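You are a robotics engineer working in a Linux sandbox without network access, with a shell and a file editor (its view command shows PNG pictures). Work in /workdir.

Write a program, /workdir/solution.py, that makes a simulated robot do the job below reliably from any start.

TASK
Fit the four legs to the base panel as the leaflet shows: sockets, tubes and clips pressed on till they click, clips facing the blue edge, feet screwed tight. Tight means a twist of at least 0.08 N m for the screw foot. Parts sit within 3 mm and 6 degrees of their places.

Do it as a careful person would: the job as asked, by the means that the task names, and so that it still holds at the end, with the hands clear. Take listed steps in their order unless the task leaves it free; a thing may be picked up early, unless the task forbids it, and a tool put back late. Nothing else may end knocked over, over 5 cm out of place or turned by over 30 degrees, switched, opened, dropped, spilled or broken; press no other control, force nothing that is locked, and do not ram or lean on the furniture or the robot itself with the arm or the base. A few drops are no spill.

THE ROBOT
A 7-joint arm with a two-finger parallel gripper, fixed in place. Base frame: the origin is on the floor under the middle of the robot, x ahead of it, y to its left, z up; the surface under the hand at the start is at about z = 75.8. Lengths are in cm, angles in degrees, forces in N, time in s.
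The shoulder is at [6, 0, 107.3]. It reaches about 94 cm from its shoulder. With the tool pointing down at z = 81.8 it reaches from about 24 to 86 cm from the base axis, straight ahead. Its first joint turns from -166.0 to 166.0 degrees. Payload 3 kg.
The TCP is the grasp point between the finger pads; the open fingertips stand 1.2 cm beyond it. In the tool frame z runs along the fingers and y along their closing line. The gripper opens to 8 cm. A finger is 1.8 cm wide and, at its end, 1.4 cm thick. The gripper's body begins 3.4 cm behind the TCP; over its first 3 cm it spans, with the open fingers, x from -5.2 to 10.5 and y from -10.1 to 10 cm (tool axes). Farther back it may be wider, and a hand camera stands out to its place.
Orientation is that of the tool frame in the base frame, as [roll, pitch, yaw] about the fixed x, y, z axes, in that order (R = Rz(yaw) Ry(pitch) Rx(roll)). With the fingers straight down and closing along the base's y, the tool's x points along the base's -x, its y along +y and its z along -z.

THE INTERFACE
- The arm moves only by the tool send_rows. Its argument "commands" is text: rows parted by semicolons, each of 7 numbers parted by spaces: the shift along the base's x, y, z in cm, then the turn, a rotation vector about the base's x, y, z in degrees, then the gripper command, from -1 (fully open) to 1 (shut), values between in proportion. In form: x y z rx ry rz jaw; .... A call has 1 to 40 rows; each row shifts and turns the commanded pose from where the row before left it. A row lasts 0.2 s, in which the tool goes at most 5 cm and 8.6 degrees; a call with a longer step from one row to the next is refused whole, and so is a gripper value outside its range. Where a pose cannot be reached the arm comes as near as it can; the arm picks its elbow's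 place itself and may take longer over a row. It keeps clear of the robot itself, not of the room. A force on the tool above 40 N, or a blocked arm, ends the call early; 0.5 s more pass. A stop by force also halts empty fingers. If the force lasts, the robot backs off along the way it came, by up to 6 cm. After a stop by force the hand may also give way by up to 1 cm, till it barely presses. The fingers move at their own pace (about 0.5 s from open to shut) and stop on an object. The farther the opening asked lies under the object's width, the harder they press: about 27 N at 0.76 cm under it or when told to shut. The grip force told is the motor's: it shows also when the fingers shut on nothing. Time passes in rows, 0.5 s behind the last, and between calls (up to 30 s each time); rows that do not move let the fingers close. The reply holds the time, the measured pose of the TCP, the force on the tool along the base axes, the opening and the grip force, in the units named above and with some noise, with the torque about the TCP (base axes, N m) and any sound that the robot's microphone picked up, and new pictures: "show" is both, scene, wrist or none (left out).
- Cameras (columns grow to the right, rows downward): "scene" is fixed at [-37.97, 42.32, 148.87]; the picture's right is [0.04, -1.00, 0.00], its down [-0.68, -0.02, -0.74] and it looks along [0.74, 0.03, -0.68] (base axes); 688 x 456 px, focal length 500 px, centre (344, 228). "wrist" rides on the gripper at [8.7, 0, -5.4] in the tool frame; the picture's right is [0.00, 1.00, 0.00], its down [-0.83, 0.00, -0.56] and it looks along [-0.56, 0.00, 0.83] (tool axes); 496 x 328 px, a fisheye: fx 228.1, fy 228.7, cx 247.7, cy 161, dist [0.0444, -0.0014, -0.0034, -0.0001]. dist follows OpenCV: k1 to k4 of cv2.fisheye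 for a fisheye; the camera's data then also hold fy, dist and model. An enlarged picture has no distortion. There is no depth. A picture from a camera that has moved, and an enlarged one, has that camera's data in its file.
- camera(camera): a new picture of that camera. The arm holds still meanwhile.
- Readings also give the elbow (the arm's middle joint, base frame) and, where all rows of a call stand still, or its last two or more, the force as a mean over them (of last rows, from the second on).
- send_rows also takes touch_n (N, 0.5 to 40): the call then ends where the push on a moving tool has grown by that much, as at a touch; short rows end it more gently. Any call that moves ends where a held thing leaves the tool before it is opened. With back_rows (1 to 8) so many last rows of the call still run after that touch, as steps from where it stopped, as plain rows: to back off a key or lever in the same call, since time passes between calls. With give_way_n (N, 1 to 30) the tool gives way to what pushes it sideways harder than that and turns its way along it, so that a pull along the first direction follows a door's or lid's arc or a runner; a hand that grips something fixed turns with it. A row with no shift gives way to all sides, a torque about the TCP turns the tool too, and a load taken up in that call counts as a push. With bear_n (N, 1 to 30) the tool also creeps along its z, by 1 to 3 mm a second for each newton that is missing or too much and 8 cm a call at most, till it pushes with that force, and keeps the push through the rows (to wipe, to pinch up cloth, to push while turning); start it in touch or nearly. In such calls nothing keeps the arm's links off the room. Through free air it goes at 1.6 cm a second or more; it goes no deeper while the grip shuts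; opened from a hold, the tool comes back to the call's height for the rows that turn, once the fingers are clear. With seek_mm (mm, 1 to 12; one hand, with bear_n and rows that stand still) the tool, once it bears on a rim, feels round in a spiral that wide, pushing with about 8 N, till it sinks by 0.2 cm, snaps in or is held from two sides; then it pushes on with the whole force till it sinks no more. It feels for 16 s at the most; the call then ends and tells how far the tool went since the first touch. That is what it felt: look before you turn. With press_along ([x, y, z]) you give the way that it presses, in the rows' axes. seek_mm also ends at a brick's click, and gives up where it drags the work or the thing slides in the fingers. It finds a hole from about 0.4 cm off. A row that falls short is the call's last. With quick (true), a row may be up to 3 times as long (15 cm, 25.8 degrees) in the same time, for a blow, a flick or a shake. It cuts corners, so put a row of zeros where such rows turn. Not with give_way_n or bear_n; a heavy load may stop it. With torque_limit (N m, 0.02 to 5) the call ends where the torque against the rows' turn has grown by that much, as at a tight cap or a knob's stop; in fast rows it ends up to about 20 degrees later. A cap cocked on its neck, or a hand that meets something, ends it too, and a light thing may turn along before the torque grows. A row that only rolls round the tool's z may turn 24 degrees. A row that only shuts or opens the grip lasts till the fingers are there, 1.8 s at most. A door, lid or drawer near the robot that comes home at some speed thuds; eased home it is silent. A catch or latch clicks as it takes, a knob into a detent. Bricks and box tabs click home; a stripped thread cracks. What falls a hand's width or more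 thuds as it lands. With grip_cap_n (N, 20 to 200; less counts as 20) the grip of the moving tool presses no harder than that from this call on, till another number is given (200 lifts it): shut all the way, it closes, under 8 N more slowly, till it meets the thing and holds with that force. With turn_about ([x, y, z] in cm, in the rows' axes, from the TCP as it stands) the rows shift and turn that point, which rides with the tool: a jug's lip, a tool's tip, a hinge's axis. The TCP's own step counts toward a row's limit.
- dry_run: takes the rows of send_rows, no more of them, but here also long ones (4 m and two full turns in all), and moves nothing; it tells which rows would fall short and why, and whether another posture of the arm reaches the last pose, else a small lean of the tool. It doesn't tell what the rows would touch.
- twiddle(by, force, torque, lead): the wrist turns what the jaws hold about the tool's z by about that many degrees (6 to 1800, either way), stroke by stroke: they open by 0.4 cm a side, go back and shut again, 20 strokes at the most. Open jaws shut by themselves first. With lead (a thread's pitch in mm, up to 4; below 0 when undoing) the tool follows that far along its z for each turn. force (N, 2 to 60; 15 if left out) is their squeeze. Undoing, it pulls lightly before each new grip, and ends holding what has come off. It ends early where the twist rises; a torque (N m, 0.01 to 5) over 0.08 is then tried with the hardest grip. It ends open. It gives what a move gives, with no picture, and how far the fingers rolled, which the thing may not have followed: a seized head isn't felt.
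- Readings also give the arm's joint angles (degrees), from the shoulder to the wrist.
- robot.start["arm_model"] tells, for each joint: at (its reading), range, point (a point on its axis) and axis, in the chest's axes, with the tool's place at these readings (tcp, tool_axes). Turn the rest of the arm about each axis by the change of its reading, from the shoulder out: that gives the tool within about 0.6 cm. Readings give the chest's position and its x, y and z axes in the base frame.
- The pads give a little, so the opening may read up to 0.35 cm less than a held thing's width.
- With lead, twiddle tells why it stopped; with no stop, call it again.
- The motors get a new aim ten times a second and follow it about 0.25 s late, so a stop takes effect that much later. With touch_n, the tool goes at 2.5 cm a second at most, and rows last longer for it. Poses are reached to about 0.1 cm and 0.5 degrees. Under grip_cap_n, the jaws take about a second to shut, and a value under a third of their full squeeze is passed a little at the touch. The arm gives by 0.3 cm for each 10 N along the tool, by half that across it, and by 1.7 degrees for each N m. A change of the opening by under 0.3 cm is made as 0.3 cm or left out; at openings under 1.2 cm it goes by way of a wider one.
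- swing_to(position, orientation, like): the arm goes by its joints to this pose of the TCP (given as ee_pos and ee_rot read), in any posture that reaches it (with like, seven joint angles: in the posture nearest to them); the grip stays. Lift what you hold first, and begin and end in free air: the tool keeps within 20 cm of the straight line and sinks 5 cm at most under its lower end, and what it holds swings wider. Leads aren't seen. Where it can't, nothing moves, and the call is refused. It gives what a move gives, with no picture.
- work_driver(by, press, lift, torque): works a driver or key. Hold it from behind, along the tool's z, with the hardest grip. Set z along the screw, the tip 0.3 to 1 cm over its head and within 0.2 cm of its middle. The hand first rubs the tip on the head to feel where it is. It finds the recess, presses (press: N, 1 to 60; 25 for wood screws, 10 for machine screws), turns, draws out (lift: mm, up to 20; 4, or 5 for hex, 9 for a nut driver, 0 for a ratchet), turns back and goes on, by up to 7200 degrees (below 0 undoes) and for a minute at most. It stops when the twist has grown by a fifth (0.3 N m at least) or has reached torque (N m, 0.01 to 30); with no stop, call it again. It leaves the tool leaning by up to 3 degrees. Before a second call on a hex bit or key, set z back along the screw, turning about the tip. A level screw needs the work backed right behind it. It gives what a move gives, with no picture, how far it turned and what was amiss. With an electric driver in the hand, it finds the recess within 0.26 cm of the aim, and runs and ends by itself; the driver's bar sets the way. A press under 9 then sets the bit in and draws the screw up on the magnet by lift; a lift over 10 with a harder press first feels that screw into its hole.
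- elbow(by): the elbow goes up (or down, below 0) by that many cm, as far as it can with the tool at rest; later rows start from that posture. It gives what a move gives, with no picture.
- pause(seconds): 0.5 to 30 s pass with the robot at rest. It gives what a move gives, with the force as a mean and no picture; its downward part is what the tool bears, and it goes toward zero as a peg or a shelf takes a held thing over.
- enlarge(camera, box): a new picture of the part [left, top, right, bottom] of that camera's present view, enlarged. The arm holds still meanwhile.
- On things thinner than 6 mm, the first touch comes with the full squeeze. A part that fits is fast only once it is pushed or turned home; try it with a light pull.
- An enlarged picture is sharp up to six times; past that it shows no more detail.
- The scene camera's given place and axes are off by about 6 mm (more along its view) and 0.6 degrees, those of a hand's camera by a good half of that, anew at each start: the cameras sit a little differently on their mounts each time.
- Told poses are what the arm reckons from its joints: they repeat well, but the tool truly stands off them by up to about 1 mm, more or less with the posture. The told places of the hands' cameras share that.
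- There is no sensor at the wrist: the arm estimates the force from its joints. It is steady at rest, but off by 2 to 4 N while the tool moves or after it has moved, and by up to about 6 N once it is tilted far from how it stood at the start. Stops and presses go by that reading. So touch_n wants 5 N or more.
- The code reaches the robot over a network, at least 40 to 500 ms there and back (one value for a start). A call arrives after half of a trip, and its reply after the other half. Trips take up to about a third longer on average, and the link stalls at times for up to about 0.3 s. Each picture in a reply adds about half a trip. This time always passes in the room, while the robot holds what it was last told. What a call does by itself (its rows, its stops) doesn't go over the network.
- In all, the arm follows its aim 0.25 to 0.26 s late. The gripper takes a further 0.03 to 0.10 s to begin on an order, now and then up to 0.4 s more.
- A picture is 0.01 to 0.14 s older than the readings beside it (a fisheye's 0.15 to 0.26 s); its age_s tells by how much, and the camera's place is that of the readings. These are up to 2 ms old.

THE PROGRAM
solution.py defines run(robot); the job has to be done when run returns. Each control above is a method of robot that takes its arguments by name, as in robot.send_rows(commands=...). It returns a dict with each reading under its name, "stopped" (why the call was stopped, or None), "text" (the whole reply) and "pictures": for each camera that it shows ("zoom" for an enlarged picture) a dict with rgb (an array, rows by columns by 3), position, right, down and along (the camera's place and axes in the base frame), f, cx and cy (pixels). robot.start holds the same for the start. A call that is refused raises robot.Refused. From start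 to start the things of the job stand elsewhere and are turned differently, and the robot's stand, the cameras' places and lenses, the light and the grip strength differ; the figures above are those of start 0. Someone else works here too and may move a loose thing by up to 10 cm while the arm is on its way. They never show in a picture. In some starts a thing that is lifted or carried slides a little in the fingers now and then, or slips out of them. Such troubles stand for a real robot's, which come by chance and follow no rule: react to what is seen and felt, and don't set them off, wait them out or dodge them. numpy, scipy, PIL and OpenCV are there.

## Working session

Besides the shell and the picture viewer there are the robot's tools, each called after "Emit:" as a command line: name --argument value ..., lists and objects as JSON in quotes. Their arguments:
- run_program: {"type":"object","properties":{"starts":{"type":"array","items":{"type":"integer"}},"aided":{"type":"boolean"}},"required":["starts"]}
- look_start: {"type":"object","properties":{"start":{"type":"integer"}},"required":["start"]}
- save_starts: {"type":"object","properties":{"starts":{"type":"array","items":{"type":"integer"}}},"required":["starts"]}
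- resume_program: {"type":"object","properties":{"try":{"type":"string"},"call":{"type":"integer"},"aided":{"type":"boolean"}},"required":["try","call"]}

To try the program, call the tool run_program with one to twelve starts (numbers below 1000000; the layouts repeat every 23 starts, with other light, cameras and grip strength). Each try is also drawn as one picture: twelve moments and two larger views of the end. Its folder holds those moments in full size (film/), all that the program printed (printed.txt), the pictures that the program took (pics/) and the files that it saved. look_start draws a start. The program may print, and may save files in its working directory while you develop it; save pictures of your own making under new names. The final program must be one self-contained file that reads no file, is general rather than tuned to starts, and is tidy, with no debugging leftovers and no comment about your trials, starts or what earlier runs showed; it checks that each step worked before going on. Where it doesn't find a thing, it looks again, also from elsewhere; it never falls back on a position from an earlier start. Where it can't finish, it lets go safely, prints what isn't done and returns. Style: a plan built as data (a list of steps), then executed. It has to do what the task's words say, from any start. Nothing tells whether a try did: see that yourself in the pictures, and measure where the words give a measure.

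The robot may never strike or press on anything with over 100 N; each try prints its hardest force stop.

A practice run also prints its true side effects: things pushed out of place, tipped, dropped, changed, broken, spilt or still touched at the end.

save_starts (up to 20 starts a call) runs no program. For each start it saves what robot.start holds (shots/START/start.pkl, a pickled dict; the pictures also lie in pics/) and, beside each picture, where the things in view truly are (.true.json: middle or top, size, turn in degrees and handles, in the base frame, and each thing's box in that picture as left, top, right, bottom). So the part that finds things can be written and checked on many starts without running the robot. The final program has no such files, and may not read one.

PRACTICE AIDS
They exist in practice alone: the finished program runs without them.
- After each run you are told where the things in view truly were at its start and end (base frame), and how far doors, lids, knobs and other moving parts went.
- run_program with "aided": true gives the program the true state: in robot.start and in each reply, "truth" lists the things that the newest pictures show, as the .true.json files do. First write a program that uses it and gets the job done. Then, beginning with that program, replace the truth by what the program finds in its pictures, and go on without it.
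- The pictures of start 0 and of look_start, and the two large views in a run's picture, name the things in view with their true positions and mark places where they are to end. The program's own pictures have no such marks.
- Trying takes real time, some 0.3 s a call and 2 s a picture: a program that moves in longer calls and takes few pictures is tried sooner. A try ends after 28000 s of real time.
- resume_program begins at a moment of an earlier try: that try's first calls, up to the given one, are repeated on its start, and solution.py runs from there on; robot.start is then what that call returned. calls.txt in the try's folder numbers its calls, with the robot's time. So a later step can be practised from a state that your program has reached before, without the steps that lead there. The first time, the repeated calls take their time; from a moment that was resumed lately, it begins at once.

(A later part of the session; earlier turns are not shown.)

View /tmp/m.png

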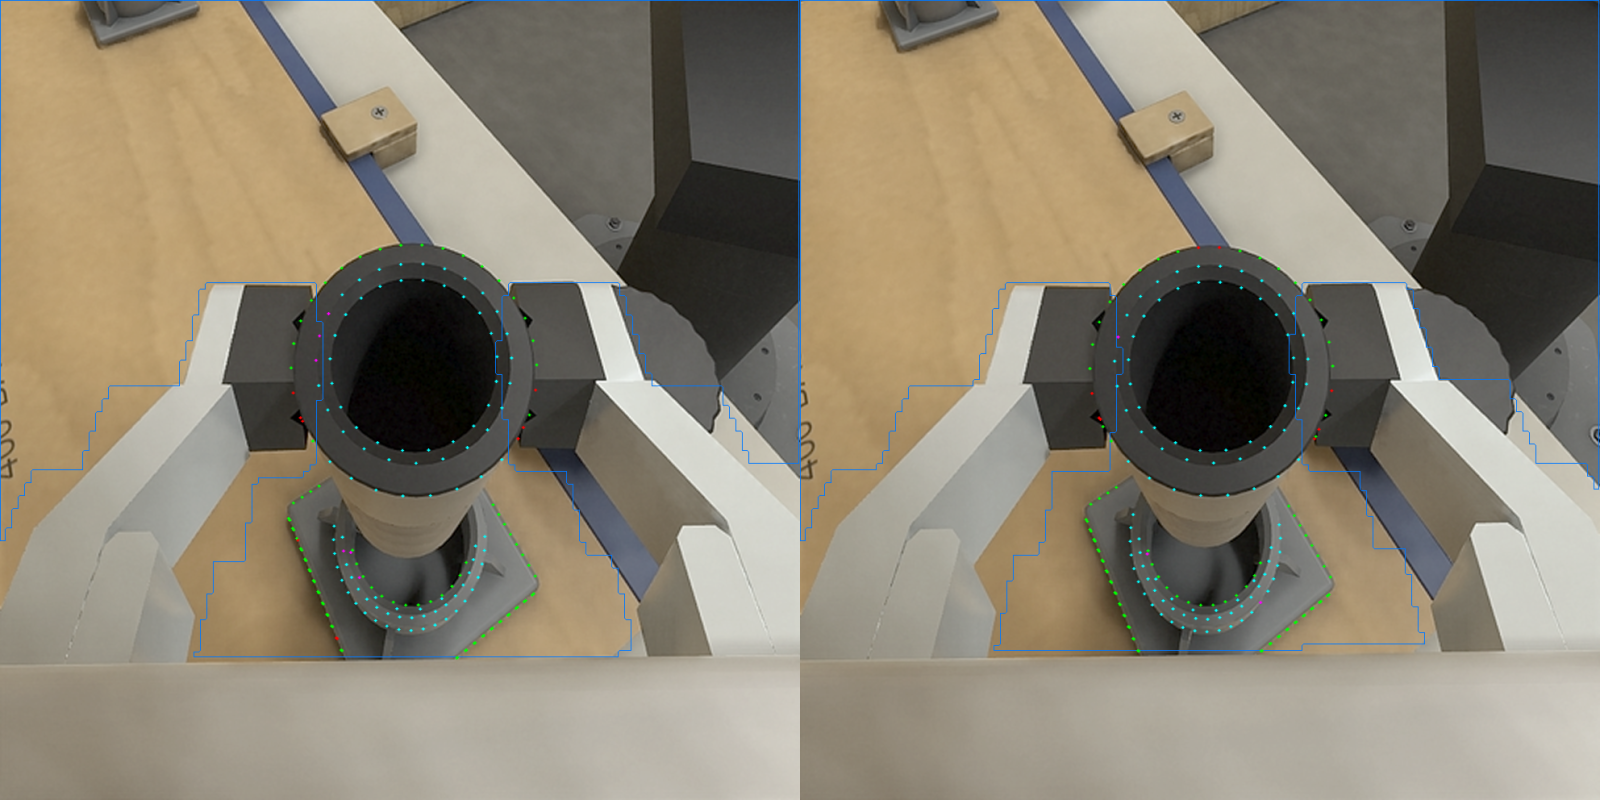

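```bash
cd /workdir; sed -n 1,150p src/20_view.py; cat src/30_fit.py
```

```text
# ---------------------------------------------------------------- pictures

class View:
    """One picture with its camera. `mount` corrects the told place of the camera."""

    def __init__(self, picture, mount=None, tool=None, opening=8.0):
        self.rgb = np.asarray(picture["rgb"])
        self.told = pose(picture["position"], np.column_stack(
            [picture["right"], picture["down"], picture["along"]]))
        self.focal = float(picture["f"])
        self.centre = np.array([picture["cx"], picture["cy"]], float) - 0.3
        self.tool, self.opening = tool, opening
        self.set_mount(np.eye(4) if mount is None else mount)
        smooth = cv2.GaussianBlur(self.rgb.astype(np.float32), (0, 0), 0.8)
        self.log_rgb = np.log(smooth + 12.0)

    def set_mount(self, mount):
        self.camera = self.told @ mount
        self.eye = self.camera[:3, 3]

    def project(self, points):
        local = (points - self.eye) @ self.camera[:3, :3]
        return self.focal * local[..., :2] / np.maximum(local[..., 2:], 1e-3) + self.centre

    def depth(self, points):
        return (points - self.eye) @ self.camera[:3, 2]

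    def on_level(self, pixels, z):
        """Where the rays through these pixels meet the level z."""
        flat = (np.atleast_2d(pixels) - self.centre) / self.focal
        rays = np.column_stack([flat, np.ones(len(flat))]) @ self.camera[:3, :3].T
        return self.eye + rays * ((z - self.eye[2]) / np.minimum(rays[:, 2], -1e-3))[:, None]

    def inside(self, pixels, border=3):
        rows, columns = self.rgb.shape[:2]
        return ((pixels > border) & (pixels < [columns - 1 - border, rows - 1 - border])).all(-1)

    @cached_property
    def hand_depth(self):
        """The depth of the hand at each pixel; infinite where it is not in the picture."""
        rows, columns = self.rgb.shape[:2]
        pixels = np.stack(np.meshgrid(np.arange(2, columns + 2, 4), np.arange(2, rows + 2, 4)), -1)
        rays = np.dstack([(pixels - self.centre) / self.focal, np.ones(pixels.shape[:2])]) @ self.camera[:3, :3].T
        hand = Thing(Shape("hand", fingers(self.opening, SEEN_FINGER) + SEEN_BODY), self.tool)
        depth = minimum_filter(hand.hit(self.eye, rays), 2 * int(self.focal / 600 + 1) + 1)
        return depth.repeat(4, 0).repeat(4, 1)[:rows, :columns].astype(np.float32)

    def shows(self, points):
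        pixels, depth = self.project(points), self.depth(points)
        inside = self.inside(pixels) & (depth > 1)
        columns, rows = np.moveaxis(np.where(inside[..., None], pixels, 0).astype(int), -1, 0)
        return inside & (depth < self.hand_depth[rows, columns] - 0.1)

    @cached_property
    def gradient(self):
        """The slope of brightness or warmth at sharp edges; soft shadows are left out."""
        best = np.zeros(self.rgb.shape[:2] + (2,), np.float32)
        for image in (self.log_rgb[..., 0], 0.8 * cv2.GaussianBlur(warmth(self.log_rgb), (0, 0), 0.7)):
            fine = np.dstack([cv2.Scharr(image, -1, 1, 0), cv2.Scharr(image, -1, 0, 1)]) / 32
            soft = cv2.GaussianBlur(fine, (0, 0), 3.0)
            share = ((fine - soft) * fine).sum(-1) / ((fine ** 2).sum(-1) + 1e-9)
            fine *= np.clip(1.8 * share, 0, 1)[..., None]
            best = np.where(((fine ** 2).sum(-1) > (best ** 2).sum(-1))[..., None], fine, best)
        return best

    @cached_property
    def faint(self):
        """The slope at which an edge counts by half."""
        return 0.006 + 4 * float(np.median(np.linalg.norm(self.gradient, axis=-1)))

    @cached_property
    def neutral(self):
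        """The warmth of the bare table."""
        light = self.log_rgb[::4, ::4, 2]
        return float(np.percentile(warmth(self.log_rgb[::4, ::4])[light > np.percentile(light, 75)], 30))

    def strength(self, slope):
        return slope ** 2 / (slope ** 2 + self.faint ** 2)

    @cached_property
    def edge_maps(self):
        """Nearness to edges, for 16 directions from dark to light and then for 8 of either sense."""
        size = np.linalg.norm(self.gradient, axis=-1) + 1e-9
        strength = self.strength(size) * np.isinf(self.hand_depth)
        maps = []
        for degrees in np.arange(16) * 22.5:
            along = np.maximum(self.gradient @ heading(degrees)[:2].astype(np.float32) / size, 0)
            edges = (255 * strength * np.clip(9 * along - 7.7, 0, 1)).astype(np.uint8)
            maps.append(cv2.GaussianBlur(cv2.dilate(edges, np.ones((2, 2))), (0, 0), 0.9))
        return np.array(maps + [np.maximum(maps[index], maps[index + 8]) for index in range(8)])


def sample(image, pixels):
    """Bilinear samples of an image at an array (rows, columns, 2) of places."""
    return cv2.remap(image, np.asarray(pixels, np.float32), None, cv2.INTER_LINEAR,
                     borderMode=cv2.BORDER_REPLICATE)


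class Grid:
    """A level map; its rows run along the x of `origin` and its columns along the y."""

    def __init__(self, origin, x_range, y_range, step):
        self.origin, self.step = origin, step
        self.xs, self.ys = np.arange(*x_range, step), np.arange(*y_range, step)
        self.local = np.stack(np.meshgrid(self.xs, self.ys, [0.0], indexing="ij"), -1)[:, :, 0]

    def points(self, z):
        points = apply(self.origin, self.local)
        points[..., 2] = z
        return points

    def place(self, row, column, z):
        return np.append(apply(self.origin, self.local[row, column])[:2], z)


def warmth(log_rgb):
    """High on wood, low on blue and whatever the brightness."""
    return log_rgb[..., 0] - log_rgb[..., 2]


def correlate(image, kernel):
    return cv2.filter2D(image.astype(np.float32), -1, kernel.astype(np.float32),
                        borderType=cv2.BORDER_CONSTANT)


def kernel_axes(radius, step, degrees=0.0):
    """Coordinates along and across a heading for the cells of a square kernel."""
    ticks = np.arange(-round(radius / step), round(radius / step) + 1) * step
    x, y = np.meshgrid(ticks, ticks, indexing="ij")
    c, s, _ = heading(degrees)
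    return c * x + s * y, c * y - s * x


def averaging(mask):
    return mask / max(mask.sum(), 1)


def guess_panel(view):
    """Rough pose of the panel, a wooden oblong with a blue edge, and how well it matches."""
    grid = Grid(np.eye(4), (-50, 110), (-100, 110), 0.5)
    points = grid.points(PANEL_Z)
    pixels = view.project(points)
    seen = view.inside(pixels) & (view.depth(points) > 5)
    colour = sample(view.log_rgb, pixels)
    reach = np.hypot(points[..., 0], points[..., 1])
    near = seen & (reach > 35) & (reach < 90)
    if near.sum() < 500:
        return None, 0.0
    tone, light = warmth(colour), colour.mean(-1)
    neutral = np.percentile(tone[near & (light > np.percentile(light[near], 60))], 30)
# ---------------------------------------------------------------- fitting shapes to pictures

def outline(shape, eye):
    """The edge points seen from `eye` (part's frame), their tangents, and which are its contour.

    At a contour point the cross product of sight line and tangent points off the part.
    """
    rows = [shape.edges]
    for radius, bottom, top in shape.flanks:
        if math.hypot(eye[0], eye[1]) > 1.02 * radius:
            aside = math.degrees(math.acos(radius / math.hypot(eye[0], eye[1])))
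            for foot in radius * heading(bearing(eye) + aside), radius * heading(bearing(eye) - aside):
                if shape.distance(foot + (bottom + top) / 2 * Z) < 0.05:
                    rows.append(line(foot + bottom * Z, foot + top * Z))
    points, tangents = np.hsplit(np.vstack(rows), 2)
    normals = np.cross(unit(points - eye), tangents)
    left, right = (shape.hit(eye, unit(points + side * unit(normals) - eye)) for side in (0.07, -0.07))
    seen = (np.maximum(left, right) > np.linalg.norm(points - eye, axis=1) - 0.25)
    seen &= (np.linalg.norm(normals, axis=1) > 0.3) & (np.isfinite(left) | np.isfinite(right))
    tangents = np.where(np.isinf(right)[:, None], -tangents, tangents)
    return points[seen], tangents[seen], (np.isinf(left) | np.isinf(right))[seen]


class Trace:
    """A thing's visible edge points in one view, with the picture's edges across each of them."""

    def __init__(self, thing, view, others, reach):
        points, tangents, contour = outline(thing.shape, apply(inverse(thing.pose), view.eye))
        points, tangents = apply(thing.pose, points), tangents @ thing.pose[:3, :3].T
        seen = view.shows(points) & ~hidden(points, view.eye, others)
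        self.share = seen.sum() / max(len(seen), 1)
        self.points, tangents, self.contour = points[seen], tangents[seen], contour[seen]
        self.normals = unit(np.cross(self.points - view.eye, tangents))
        self.scale = view.focal / max(view.depth(thing.middle), 5)
        self.offsets = np.arange(-math.ceil(reach * self.scale) - 1, math.ceil(reach * self.scale) + 2) / self.scale
        self.peaks = self.places = np.zeros((len(self.points), len(self.offsets) - 2))
        if not len(self.points):
            return
        pixels = view.project(self.points[:, None] + self.normals[:, None] * self.offsets[:, None])
        along = unit(view.project(self.points + 0.01 * tangents) - view.project(self.points))[:, None]
        across = along[..., ::-1] * [1, -1]
        across *= np.sign((across * (pixels[:, -1:] - pixels[:, :1])).sum(-1, keepdims=True))
        gradient = sum(sample(view.gradient, pixels + step * along) for step in (-1.2, 0, 1.2)) / 3
        slope = (gradient * across).sum(-1)
        signed = (self.contour & (thing.shape.shade == "black"))[:, None]
        slope = np.where(signed, np.maximum(slope, 0), np.abs(slope))
        before, here, after = slope[:, :-2], slope[:, 1:-1], slope[:, 2:]
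        aligned = np.clip(5 * here / (np.linalg.norm(gradient, axis=-1)[:, 1:-1] + 1e-9) - 3.7, 0, 1)
        self.peaks = ((here >= before) & (here > after)) * view.strength(here) * aligned
        self.bold = np.sqrt(here / (here + 0.1))
        fraction = 0.5 * (before - after) / np.minimum(before - 2 * here + after, -1e-9)
        self.places = self.offsets[1:-1] + np.clip(fraction, -0.5, 0.5) / self.scale

    def pull(self, shifts, spread):
        """Where the picture draws each point to, and how surely."""
        spread = max(spread, 0.8 / self.scale)
        votes = self.peaks * self.bold * np.exp(-0.5 * ((self.places - shifts[:, None]) / spread) ** 2)
        total = votes.sum(1) + 1e-9
        return (votes * self.places).sum(1) / total, total / (total + 0.12) / spread ** 2

    def support(self):
        slack = max(0.08, 1.2 / self.scale)
        return (self.peaks * np.exp(-0.5 * (self.places / slack) ** 4)).max(1)


def hidden(points, eye, things):
    """Which points lie behind one of the things."""
    distances = np.linalg.norm(points - eye, axis=1)
    rays, result = unit(points - eye), np.zeros(len(points), bool)
    for thing in things if len(points) else ():
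        off_ray = np.linalg.norm(np.cross(thing.middle - eye, rays), axis=1)
        if off_ray.min() < np.linalg.norm(thing.shape.bounds.half):
            result |= thing.hit(eye, rays) < distances - 0.35
    return result


ON_LEVEL = (1.5, 1.5, 0.05, 0.4, 0.4, 30)


def fit(thing, views, others=(), freedom=ON_LEVEL, pivot=None, spreads=(0.3, 0.15, 0.08, 0.04)):
    """The thing moved so that its edges match the views, with its score.

    `freedom` tells how far it is likely to shift and turn along the axes of `pivot`.
    """
    pivot = pose(thing.middle) if pivot is None else pivot
    back, start = inverse(pivot), thing.pose
    stiffness = np.diag(1 / np.append(freedom[:3], np.radians(freedom[3:])) ** 2)
    thing = replace(thing)
    for spread in spreads:
        traces = [Trace(thing, view, others, 2.5 * spread + 0.1) for view in views]
        traces = [trace for trace in traces if len(trace.points)]
        if not traces:
            break
        normals = np.vstack([trace.normals for trace in traces]) @ pivot[:3, :3]
        levers = apply(back, np.vstack([trace.points for trace in traces]))
        jacobian = np.hstack([normals, np.cross(levers, normals)])
        cuts = np.cumsum([len(trace.points) for trace in traces])[:-1]
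        so_far = back @ thing.pose @ inverse(start) @ pivot
        so_far = np.append(so_far[:3, 3], Rotation.from_matrix(so_far[:3, :3]).as_rotvec())
        step = np.zeros(6)
        for _ in range(4):
            pulls = [trace.pull(shifts, spread) for trace, shifts in zip(traces, np.split(jacobian @ step, cuts))]
            wanted, weights = np.hstack(pulls)
            weighted = jacobian.T * weights * 0.2
            step = np.linalg.solve(weighted @ jacobian + stiffness, weighted @ wanted - stiffness @ so_far)
        thing.pose = pivot @ twist(step) @ back @ thing.pose
    thing.score = match(thing, views, others)
    return thing


def match(thing, views, others=()):
    """The share of a thing's edges that the views show where they should be; coinciding ones count once."""
    found, expected = 0.0, 12.0
    for view in views:
        trace = Trace(thing, view, others, 0.15)
        if len(trace.points):
            weights = np.where(trace.contour, 1.0, 0.15 if thing.shape.shade == "black" else 0.7)
            flat = view.project(trace.points) / trace.scale
            weights /= cKDTree(flat).query_ball_point(flat, 0.2, return_length=True)
            found, expected = found + weights @ trace.support(), expected + weights.sum()
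    return found / expected
```

```bash
cd /workdir; ls; wc -l src/*.py; cat src/00_base.py src/10_shapes.py
```

```text
dev
pics
runs
shots
solution.py
src
start0
   123 src/00_base.py
   253 src/10_shapes.py
   231 src/20_view.py
   121 src/30_fit.py
   253 src/35_find.py
   219 src/40_arm.py
   202 src/50_motion.py
   308 src/60_plan.py
   588 src/70_job.py
  2298 total
"""Fits four legs (socket, tube, clip, screw foot) to a base panel.

The hand camera is calibrated on the panel's holes, the table is surveyed, and a list of steps is
worked off. Each step looks at its part, plans a grip, measures the part in the hand, fits it and
checks the result. Lengths are in cm, forces in N, angles in degrees; poses are 4 x 4 matrices.
"""
import heapq
import itertools
import math
from collections.abc import Callable
from contextlib import suppress
from dataclasses import dataclass, replace
from functools import cached_property, lru_cache

import cv2
import numpy as np
from scipy.ndimage import minimum_filter
from scipy.optimize import least_squares
from scipy.sparse.csgraph import dijkstra
from scipy.spatial import cKDTree
from scipy.spatial.transform import Rotation

TABLE_Z = 74.0
PANEL_Z = 75.8
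X, Y, Z = np.eye(3)

# Panel frame: origin on its top, amid the legs; x leads away from the blue edge.
LEG_PLACES = np.array([[8.2, 15.0, 0], [8.2, -15.0, 0], [-8.2, 15.0, 0], [-8.2, -15.0, 0]])
PEG_PLACES = np.array([[a, b, 0] for a in (-1.6, 1.6) for b in (-1.6, 1.6)])
HOLE_PLACES = (LEG_PLACES[:, None] + PEG_PLACES).reshape(-1, 3)


class Trouble(Exception):
    """An action did not work out; the step may be tried again."""
    weight = 1


class DeadEnd(Trouble):
    """A long search has come to nothing; it uses up more of a step's tries."""
    weight = 3


class Refusal(Trouble):
    """The robot refused a call; nothing has moved."""


# A picture or a layout that defeats the arithmetic counts as trouble, too.
SETBACKS = (Trouble, ArithmeticError, LookupError, ValueError, cv2.error)


# ---------------------------------------------------------------- geometry

def unit(v):
    v = np.asarray(v, float)
    return v / np.maximum(np.linalg.norm(v, axis=-1, keepdims=True), 1e-12)


def pose(position=(0, 0, 0), rotation=None):
    result = np.eye(4)
    result[:3, 3] = position
    if rotation is not None:
        result[:3, :3] = rotation
    return result


def shift(x=0.0, y=0.0, z=0.0):
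    return pose((x, y, z))


def turn(axis, degrees):
    return pose(rotation=Rotation.from_rotvec(unit(axis) * math.radians(degrees)).as_matrix())


def twist(vector):
    """The pose for a shift and a rotation vector (radians)."""
    return pose(vector[:3], Rotation.from_rotvec(vector[3:6]).as_matrix())


def frame(position, z_axis, x_hint):
    z_axis = unit(z_axis)
    y_axis = unit(np.cross(z_axis, x_hint))
    return pose(position, np.column_stack([np.cross(y_axis, z_axis), y_axis, z_axis]))


def inverse(matrix):
    return np.linalg.inv(matrix)


def apply(matrix, points):
    return np.asarray(points, float) @ np.swapaxes(matrix[..., :3, :3], -1, -2) + (
        matrix[:3, 3] if matrix.ndim == 2 else matrix[..., None, :3, 3])


def moved(matrix, offset):
    result = np.array(matrix)
    result[..., :3, 3] += offset
    return result


def heading(degrees):
    return np.array([math.cos(math.radians(degrees)), math.sin(math.radians(degrees)), 0.0])


def bearing(vector):
    return math.degrees(math.atan2(vector[1], vector[0]))


def angle_between(a, b):
    return np.degrees(np.arccos(np.clip(np.sum(unit(a) * unit(b), axis=-1), -1, 1)))


def roll_pitch_yaw(matrix):
    yaw = bearing(matrix[:3, 0])
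    rest = turn(Z, -yaw) @ matrix
    return [bearing([rest[1, 1], -rest[1, 2]]), bearing([rest[0, 0], -rest[2, 0]]), yaw]


def difference(start, end):
    """Shift and rotation vector (degrees, base axes) that lead from one pose to another."""
    rotation = Rotation.from_matrix(end[:3, :3] @ start[:3, :3].T)
    return end[:3, 3] - start[:3, 3], np.degrees(rotation.as_rotvec())


# ---------------------------------------------------------------- shapes

class Solid:
    """A box, or a cylinder about its z, less any hollows."""

    def __init__(self, low, high, is_round=False, hollows=(), at=None):
        low, high = np.array(low, float), np.array(high, float)
        self.pose = (np.eye(4) if at is None else at) @ pose((low + high) / 2)
        self.back = inverse(self.pose)
        self.half, self.is_round, self.hollows = (high - low) / 2, is_round, hollows

    def distance(self, points):
        local = np.abs(apply(self.back, points))
        if self.is_round:
            gaps = [np.hypot(local[..., 0], local[..., 1]) - self.half[0], local[..., 2] - self.half[2]]
        else:
            gaps = [local[..., axis] - self.half[axis] for axis in range(3)]
        distance = np.sqrt(sum(np.maximum(gap, 0) ** 2 for gap in gaps))
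        distance += np.minimum(np.maximum.reduce(gaps), 0)
        for hollow in self.hollows:
            distance = np.maximum(distance, -hollow.distance(points))
        return distance

    def span(self, eye, rays):
        """How far along each ray the outer form is entered and left."""
        start, way = apply(self.back, eye), rays @ self.pose[:3, :3]
        way = np.where(np.abs(way) < 1e-9, 1e-9, way)
        first, second = (-self.half - start) / way, (self.half - start) / way
        enter, leave = np.minimum(first, second), np.maximum(first, second)
        if not self.is_round:
            return enter.max(-1), leave.min(-1)
        square = (way[..., :2] ** 2).sum(-1)
        middle = -(way[..., :2] @ start[:2]) / square
        root = middle ** 2 - (start[:2] @ start[:2] - self.half[0] ** 2) / square
        reach = np.where(root > 0, np.sqrt(np.abs(root)), -1e6)
        return np.maximum(middle - reach, enter[..., 2]), np.minimum(middle + reach, leave[..., 2])

    def hit(self, eye, rays):
        enter, leave = self.span(eye, rays)
        gaps = [hollow.span(eye, rays) for hollow in self.hollows]
        for gap_start, gap_end in gaps * len(gaps):
            enter = np.where((gap_start <= enter) & (enter < gap_end), gap_end, enter)
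        return np.where((enter < leave) & (leave > 0), enter, np.inf)

    def skin(self, spacing):
        """Points all over the surface."""
        ticks = [np.linspace(-h, h, int(np.ceil(2 * h / spacing)) + 1) for h in self.half]
        points = np.stack(np.meshgrid(*ticks, indexing="ij"), -1).reshape(-1, 3)
        points = points[(np.abs(points) > self.half - 1e-6).any(1)]
        if self.is_round:
            points[:, :2] = unit(points[:, :2]) * np.abs(points[:, :2]).max(1, keepdims=True)
        points = apply(self.pose, points)
        return points[self.distance(points) < 0.01]


def cylinder(radius, bottom, top, hollows=(), at=None):
    return Solid((-radius, -radius, bottom), (radius, radius, top), True, hollows, at)


def rim(radius, z, at=(0, 0, 0), arc=(0, 360), spacing=0.3):
    """Points and tangents along a level circle."""
    count = max(8, int(math.radians(arc[1] - arc[0]) * radius / spacing))
    angles = np.radians(arc[0] + (arc[1] - arc[0]) * (np.arange(count) + 0.5) / count)
    c, s, zero = np.cos(angles), np.sin(angles), np.zeros(count)
    return np.column_stack([radius * c + at[0], radius * s + at[1], zero + z, -s, c, zero])


def line(start, end, spacing=0.3):
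    start, end = np.array(start, float), np.array(end, float)
    count = max(2, int(np.linalg.norm(end - start) / spacing))
    points = start + (end - start) * ((np.arange(count) + 1) / (count + 1))[:, None]
    return np.hstack([points, np.tile(unit(end - start), (count, 1))])


def box_edges(low, high, spacing=0.3):
    corners = list(itertools.product(*zip(low, high)))
    return [line(a, b, spacing) for a, b in itertools.combinations(corners, 2)
            if sum(p != q for p, q in zip(a, b)) == 1]


class Shape:
    """Solids for clearance and sight, with the edges and round flanks that pictures show."""

    def __init__(self, name, solids, edges=(), flanks=(), shade="any"):
        self.name, self.solids, self.flanks, self.shade = name, solids, flanks, shade
        self.edges = np.vstack(edges) if len(edges) else np.zeros((0, 6))
        corners = np.vstack([apply(solid.pose, solid.half * list(itertools.product((-1, 1), repeat=3)))
                             for solid in solids])
        self.bounds = Solid(corners.min(0), corners.max(0))
        self.middle = self.bounds.pose[:3, 3]

    def distance(self, points):
        return np.minimum.reduce([solid.distance(points) for solid in self.solids])

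    def hit(self, eye, rays):
        return np.minimum.reduce([solid.hit(eye, rays) for solid in self.solids])

    @cached_property
    def skin(self):
        return np.vstack([solid.skin(0.6) for solid in self.solids])


SOCKET_HEIGHT, PEG_LENGTH, SOCKET_FLOOR = 3.9, 1.1, 1.5
TUBE_LENGTH, TUBE_RADIUS = 11.5, 1.55
CLIP_HEIGHT = 2.4
FOOT_HEIGHT, STEM_LENGTH = 5.2, 2.6
BLOCK_HEIGHT = 3.2

SOCKET = Shape(
    "socket",
    [Solid((-2.8, -2.8, PEG_LENGTH), (2.8, 2.8, SOCKET_FLOOR)),
     cylinder(2.05, SOCKET_FLOOR, SOCKET_HEIGHT, [cylinder(1.63, 1.0, 4.5), cylinder(1.8, 3.65, 4.5)])]
    + [cylinder(0.38, 0, PEG_LENGTH, at=pose(place)) for place in PEG_PLACES]
    + [Solid((2.0, -0.11, SOCKET_FLOOR), (2.5, 0.11, 3.0), at=turn(Z, a)) for a in (45, 135, 225, 315)],
    box_edges((-2.78, -2.78, 1.17), (2.78, 2.78, 1.46))
    + [rim(2.04, SOCKET_HEIGHT), rim(1.8, SOCKET_HEIGHT), rim(1.63, 3.6, spacing=0.6)],
    [(2.04, SOCKET_FLOOR, SOCKET_HEIGHT)], "grey")

# The tube's threaded mouth is on top.
TUBE = Shape(
    "tube",
    [cylinder(TUBE_RADIUS, 0, TUBE_LENGTH, [cylinder(1.07, 8, 12), cylinder(1.23, TUBE_LENGTH - 0.16, 12)])],
    [rim(1.53, 0.05), rim(1.545, TUBE_LENGTH - 0.04), rim(1.07, TUBE_LENGTH - 0.16), rim(1.23, TUBE_LENGTH)],
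    [(1.535, 0, TUBE_LENGTH)], "black")

# The clip's gap opens along its x; the plate is on the other side. Its bore is chamfered below.
CLIP = Shape(
    "clip",
    [cylinder(2.04, 0, CLIP_HEIGHT, [cylinder(1.64, -1, 3), Solid((0, -0.93, -1), (3, 0.93, 3))]),
     Solid((-3.0, -2.3, 0), (-2.6, 2.3, CLIP_HEIGHT)), Solid((-2.6, -0.69, 0.3), (-1.9, 0.69, 2.1))],
    box_edges((-2.98, -2.28, 0.03), (-2.62, 2.28, 2.37))
    + [rim(radius, z, arc=(31, 329)) for radius in (1.64, 2.04) for z in (0, CLIP_HEIGHT)]
    + [line((1.42, side * 0.82, z), (1.77, side * 1.02, z), 0.12) for side in (-1, 1) for z in (0, CLIP_HEIGHT)],
    [(2.04, 0, CLIP_HEIGHT)], "white")

FOOT = Shape(
    "foot",
    [cylinder(0.85, 0, 0.25), cylinder(1.0, 0.25, STEM_LENGTH), cylinder(1.58, STEM_LENGTH, 4.0),
     cylinder(2.65, 4.0, FOOT_HEIGHT - 0.05)],
    [rim(0.85, 0.03), rim(1.58, STEM_LENGTH + 0.03), rim(2.65, 4.0), rim(2.65, FOOT_HEIGHT - 0.1)],
    [(1.0, 0.3, STEM_LENGTH), (1.58, STEM_LENGTH, 4.0), (2.65, 4.0, FOOT_HEIGHT)], "black")

# The turns that leave a part as it was.
SYMMETRIES = {shape: [turn(Z, spin) for spin in range(0, 360, step)]
              for shape, step in ((SOCKET, 90), (TUBE, 10), (CLIP, 360), (FOOT, 10))}

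BLOCK = Shape(
    "block", [Solid((-14, -3.3, 0), (14, 3.3, BLOCK_HEIGHT))],
    box_edges((-14, -3.3, 0), (14, 3.3, BLOCK_HEIGHT), 0.6), shade="wood")

PANEL = Shape(
    "panel",
    [Solid((-14.3, -20, -1.8), (13.2, 20, 0)), Solid((-17.3, -1.5, -1.8), (-13.3, 1.5, 0.9))]
    + [Solid((12.1, y - 1.5, -1.8), (16.3, y + 1.5, 0.9)) for y in (-6.1, 6.1)])

HOLES = Shape("holes", [Solid((-4, -4, -1), (4, 4, 0))], [rim(0.41, 0, place, spacing=0.15) for place in PEG_PLACES])

# The leaflet leans back on its stand; its lower edge and its view from above make it out.
LEAN = shift(z=0.5) @ turn(Y, 30)
LEAFLET = Shape(
    "leaflet", [Solid((0, -21.2, 0), (0.3, 21.2, 30.2), at=LEAN), Solid((0, -21.2, 0), (19, 21.2, 0.4)),
                Solid((7, -21.2, 0), (19, 21.2, 10))],
    [line(apply(LEAN, (0, *start)), apply(LEAN, (0, *end)), spacing) for start, end, spacing in (
        ((-6.3, 2.1), (-19.0, 2.1), 0.4), ((-6.3, 10.85), (-19.0, 10.85), 0.4), ((-6.3, 2.1), (-6.3, 10.85), 0.4),
        ((-19.0, 2.1), (-19.0, 10.85), 0.4), ((-21.0, 0.1), (21.0, 0.1), 1.0))])

# The room in the panel's frame: the table's top and what lies behind and beside it.
TABLE_X, TABLE_Y = (-21.0, 54.0), (-65.0, 65.0)
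OVER_TABLE = Shape("table", [Solid((TABLE_X[0], TABLE_Y[0], -10), (TABLE_X[1], TABLE_Y[1], 100))])
WALLS = Shape("walls", [Solid((55, -150, -80), (80, 150, 150)), Solid((-150, -110, -80), (80, -74, 150))])


@dataclass(frozen=True)
class Seat:
    """Where a kind of part ends: heights are those of its base."""
    home: float     # over the panel's top
    rise: float     # over home, where it is clear of its host
    entered: float  # over home, where it has found its way in
    host: Shape


SEATS = {SOCKET: Seat(-1.05, 2.2, 0.8, HOLES), TUBE: Seat(0.55, 3.5, 0.85, SOCKET),
         CLIP: Seat(2.9, 10.3, 0.85, TUBE), FOOT: Seat(9.3, 3.8, 1.4, TUBE)}


@dataclass(frozen=True)
class Mark:
    """What tells one end of a part from the other: a step in brightness between two pairs of rings."""
    z: float
    rings: tuple
    contrast: float


# The tube's mouth and the clip's chamfer.
MARKS = {TUBE: Mark(TUBE_LENGTH, (0.7, 0.9, 1.22, 1.33), 0.27),
         CLIP: Mark(0.0, (1.72, 1.77, 1.9, 1.95), 0.075)}


def turned_over(shape):
    """The turn that swaps a part's ends."""
    return shift(z=2 * shape.middle[2]) @ turn(X, 180)


# The hand in the tool's frame, with room to spare and as the camera sees it. A finger's y counts from its pad.
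FINGER = [((-0.9, 0, -0.9), (0.9, 1.5, 1.2)), ((-1.0, 0.4, -1.7), (1.0, 2.0, -0.9)),
          ((-1.1, 0.8, -3.4), (1.1, 2.6, -1.7))]
HAND_BODY = [
    Solid((-2.1, -10.1, -6.0), (2.1, 10.1, -3.4)), Solid((-3.0, -10.2, -11.5), (3.0, 10.2, -6.0)),
    Solid((-5.2, -2.2, -8.8), (-2.7, 2.2, -4.2)), Solid((7.5, -1.5, -8.3), (11.1, 1.5, -4.4)),
    Solid((3.0, -0.7, -10.3), (7.5, 0.7, -6.3)), Solid((-3.5, -9.1, -16.0), (3.5, 0, -10.0)),
    cylinder(4.6, -14.0, -10.0), cylinder(5.0, -28.0, -14.0)]
SEEN_FINGER = [((-0.9, 0, -0.7), (0.9, 1.4, 0.95)), ((-1.0, 0.8, -1.7), (1.0, 2.2, -0.7)),
               ((-1.05, 1.15, -3.5), (1.05, 2.7, -1.7))]
SEEN_BODY = [Solid((-1.7, -10.1, -6.0), (1.7, 10.1, -3.45))]


def fingers(opening, boxes):
    return [Solid(*box, at=turn(Z, side) @ shift(y=opening / 2)) for side in (0, 180) for box in boxes]


# The hand camera in the tool's frame (right, down, along), and its fisheye lens.
CAMERA = pose((8.7, 0, -5.4), np.array([[0, 1, 0], [-0.827, 0, -0.562], [-0.562, 0, 0.827]]).T)


@dataclass(eq=False)
class Thing:
    shape: Shape
    pose: np.ndarray
    score: float = 1.0
    fitted: bool = False
    ends_known: bool = False
    failures: int = 0

    @property
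    def middle(self):
        return apply(self.pose, self.shape.middle)

    @property
    def base(self):
        """The height of its lowest point."""
        return apply(self.pose, self.shape.skin)[:, 2].min()

    @property
    def stands_tall(self):
        return self.shape in (TUBE, FOOT) and self.pose[2, 2] > 0.9

    def distance(self, points):
        return self.shape.distance(apply(inverse(self.pose), points))

    def hit(self, eye, rays):
        return self.shape.hit(apply(inverse(self.pose), eye), rays @ self.pose[:3, :3])
```

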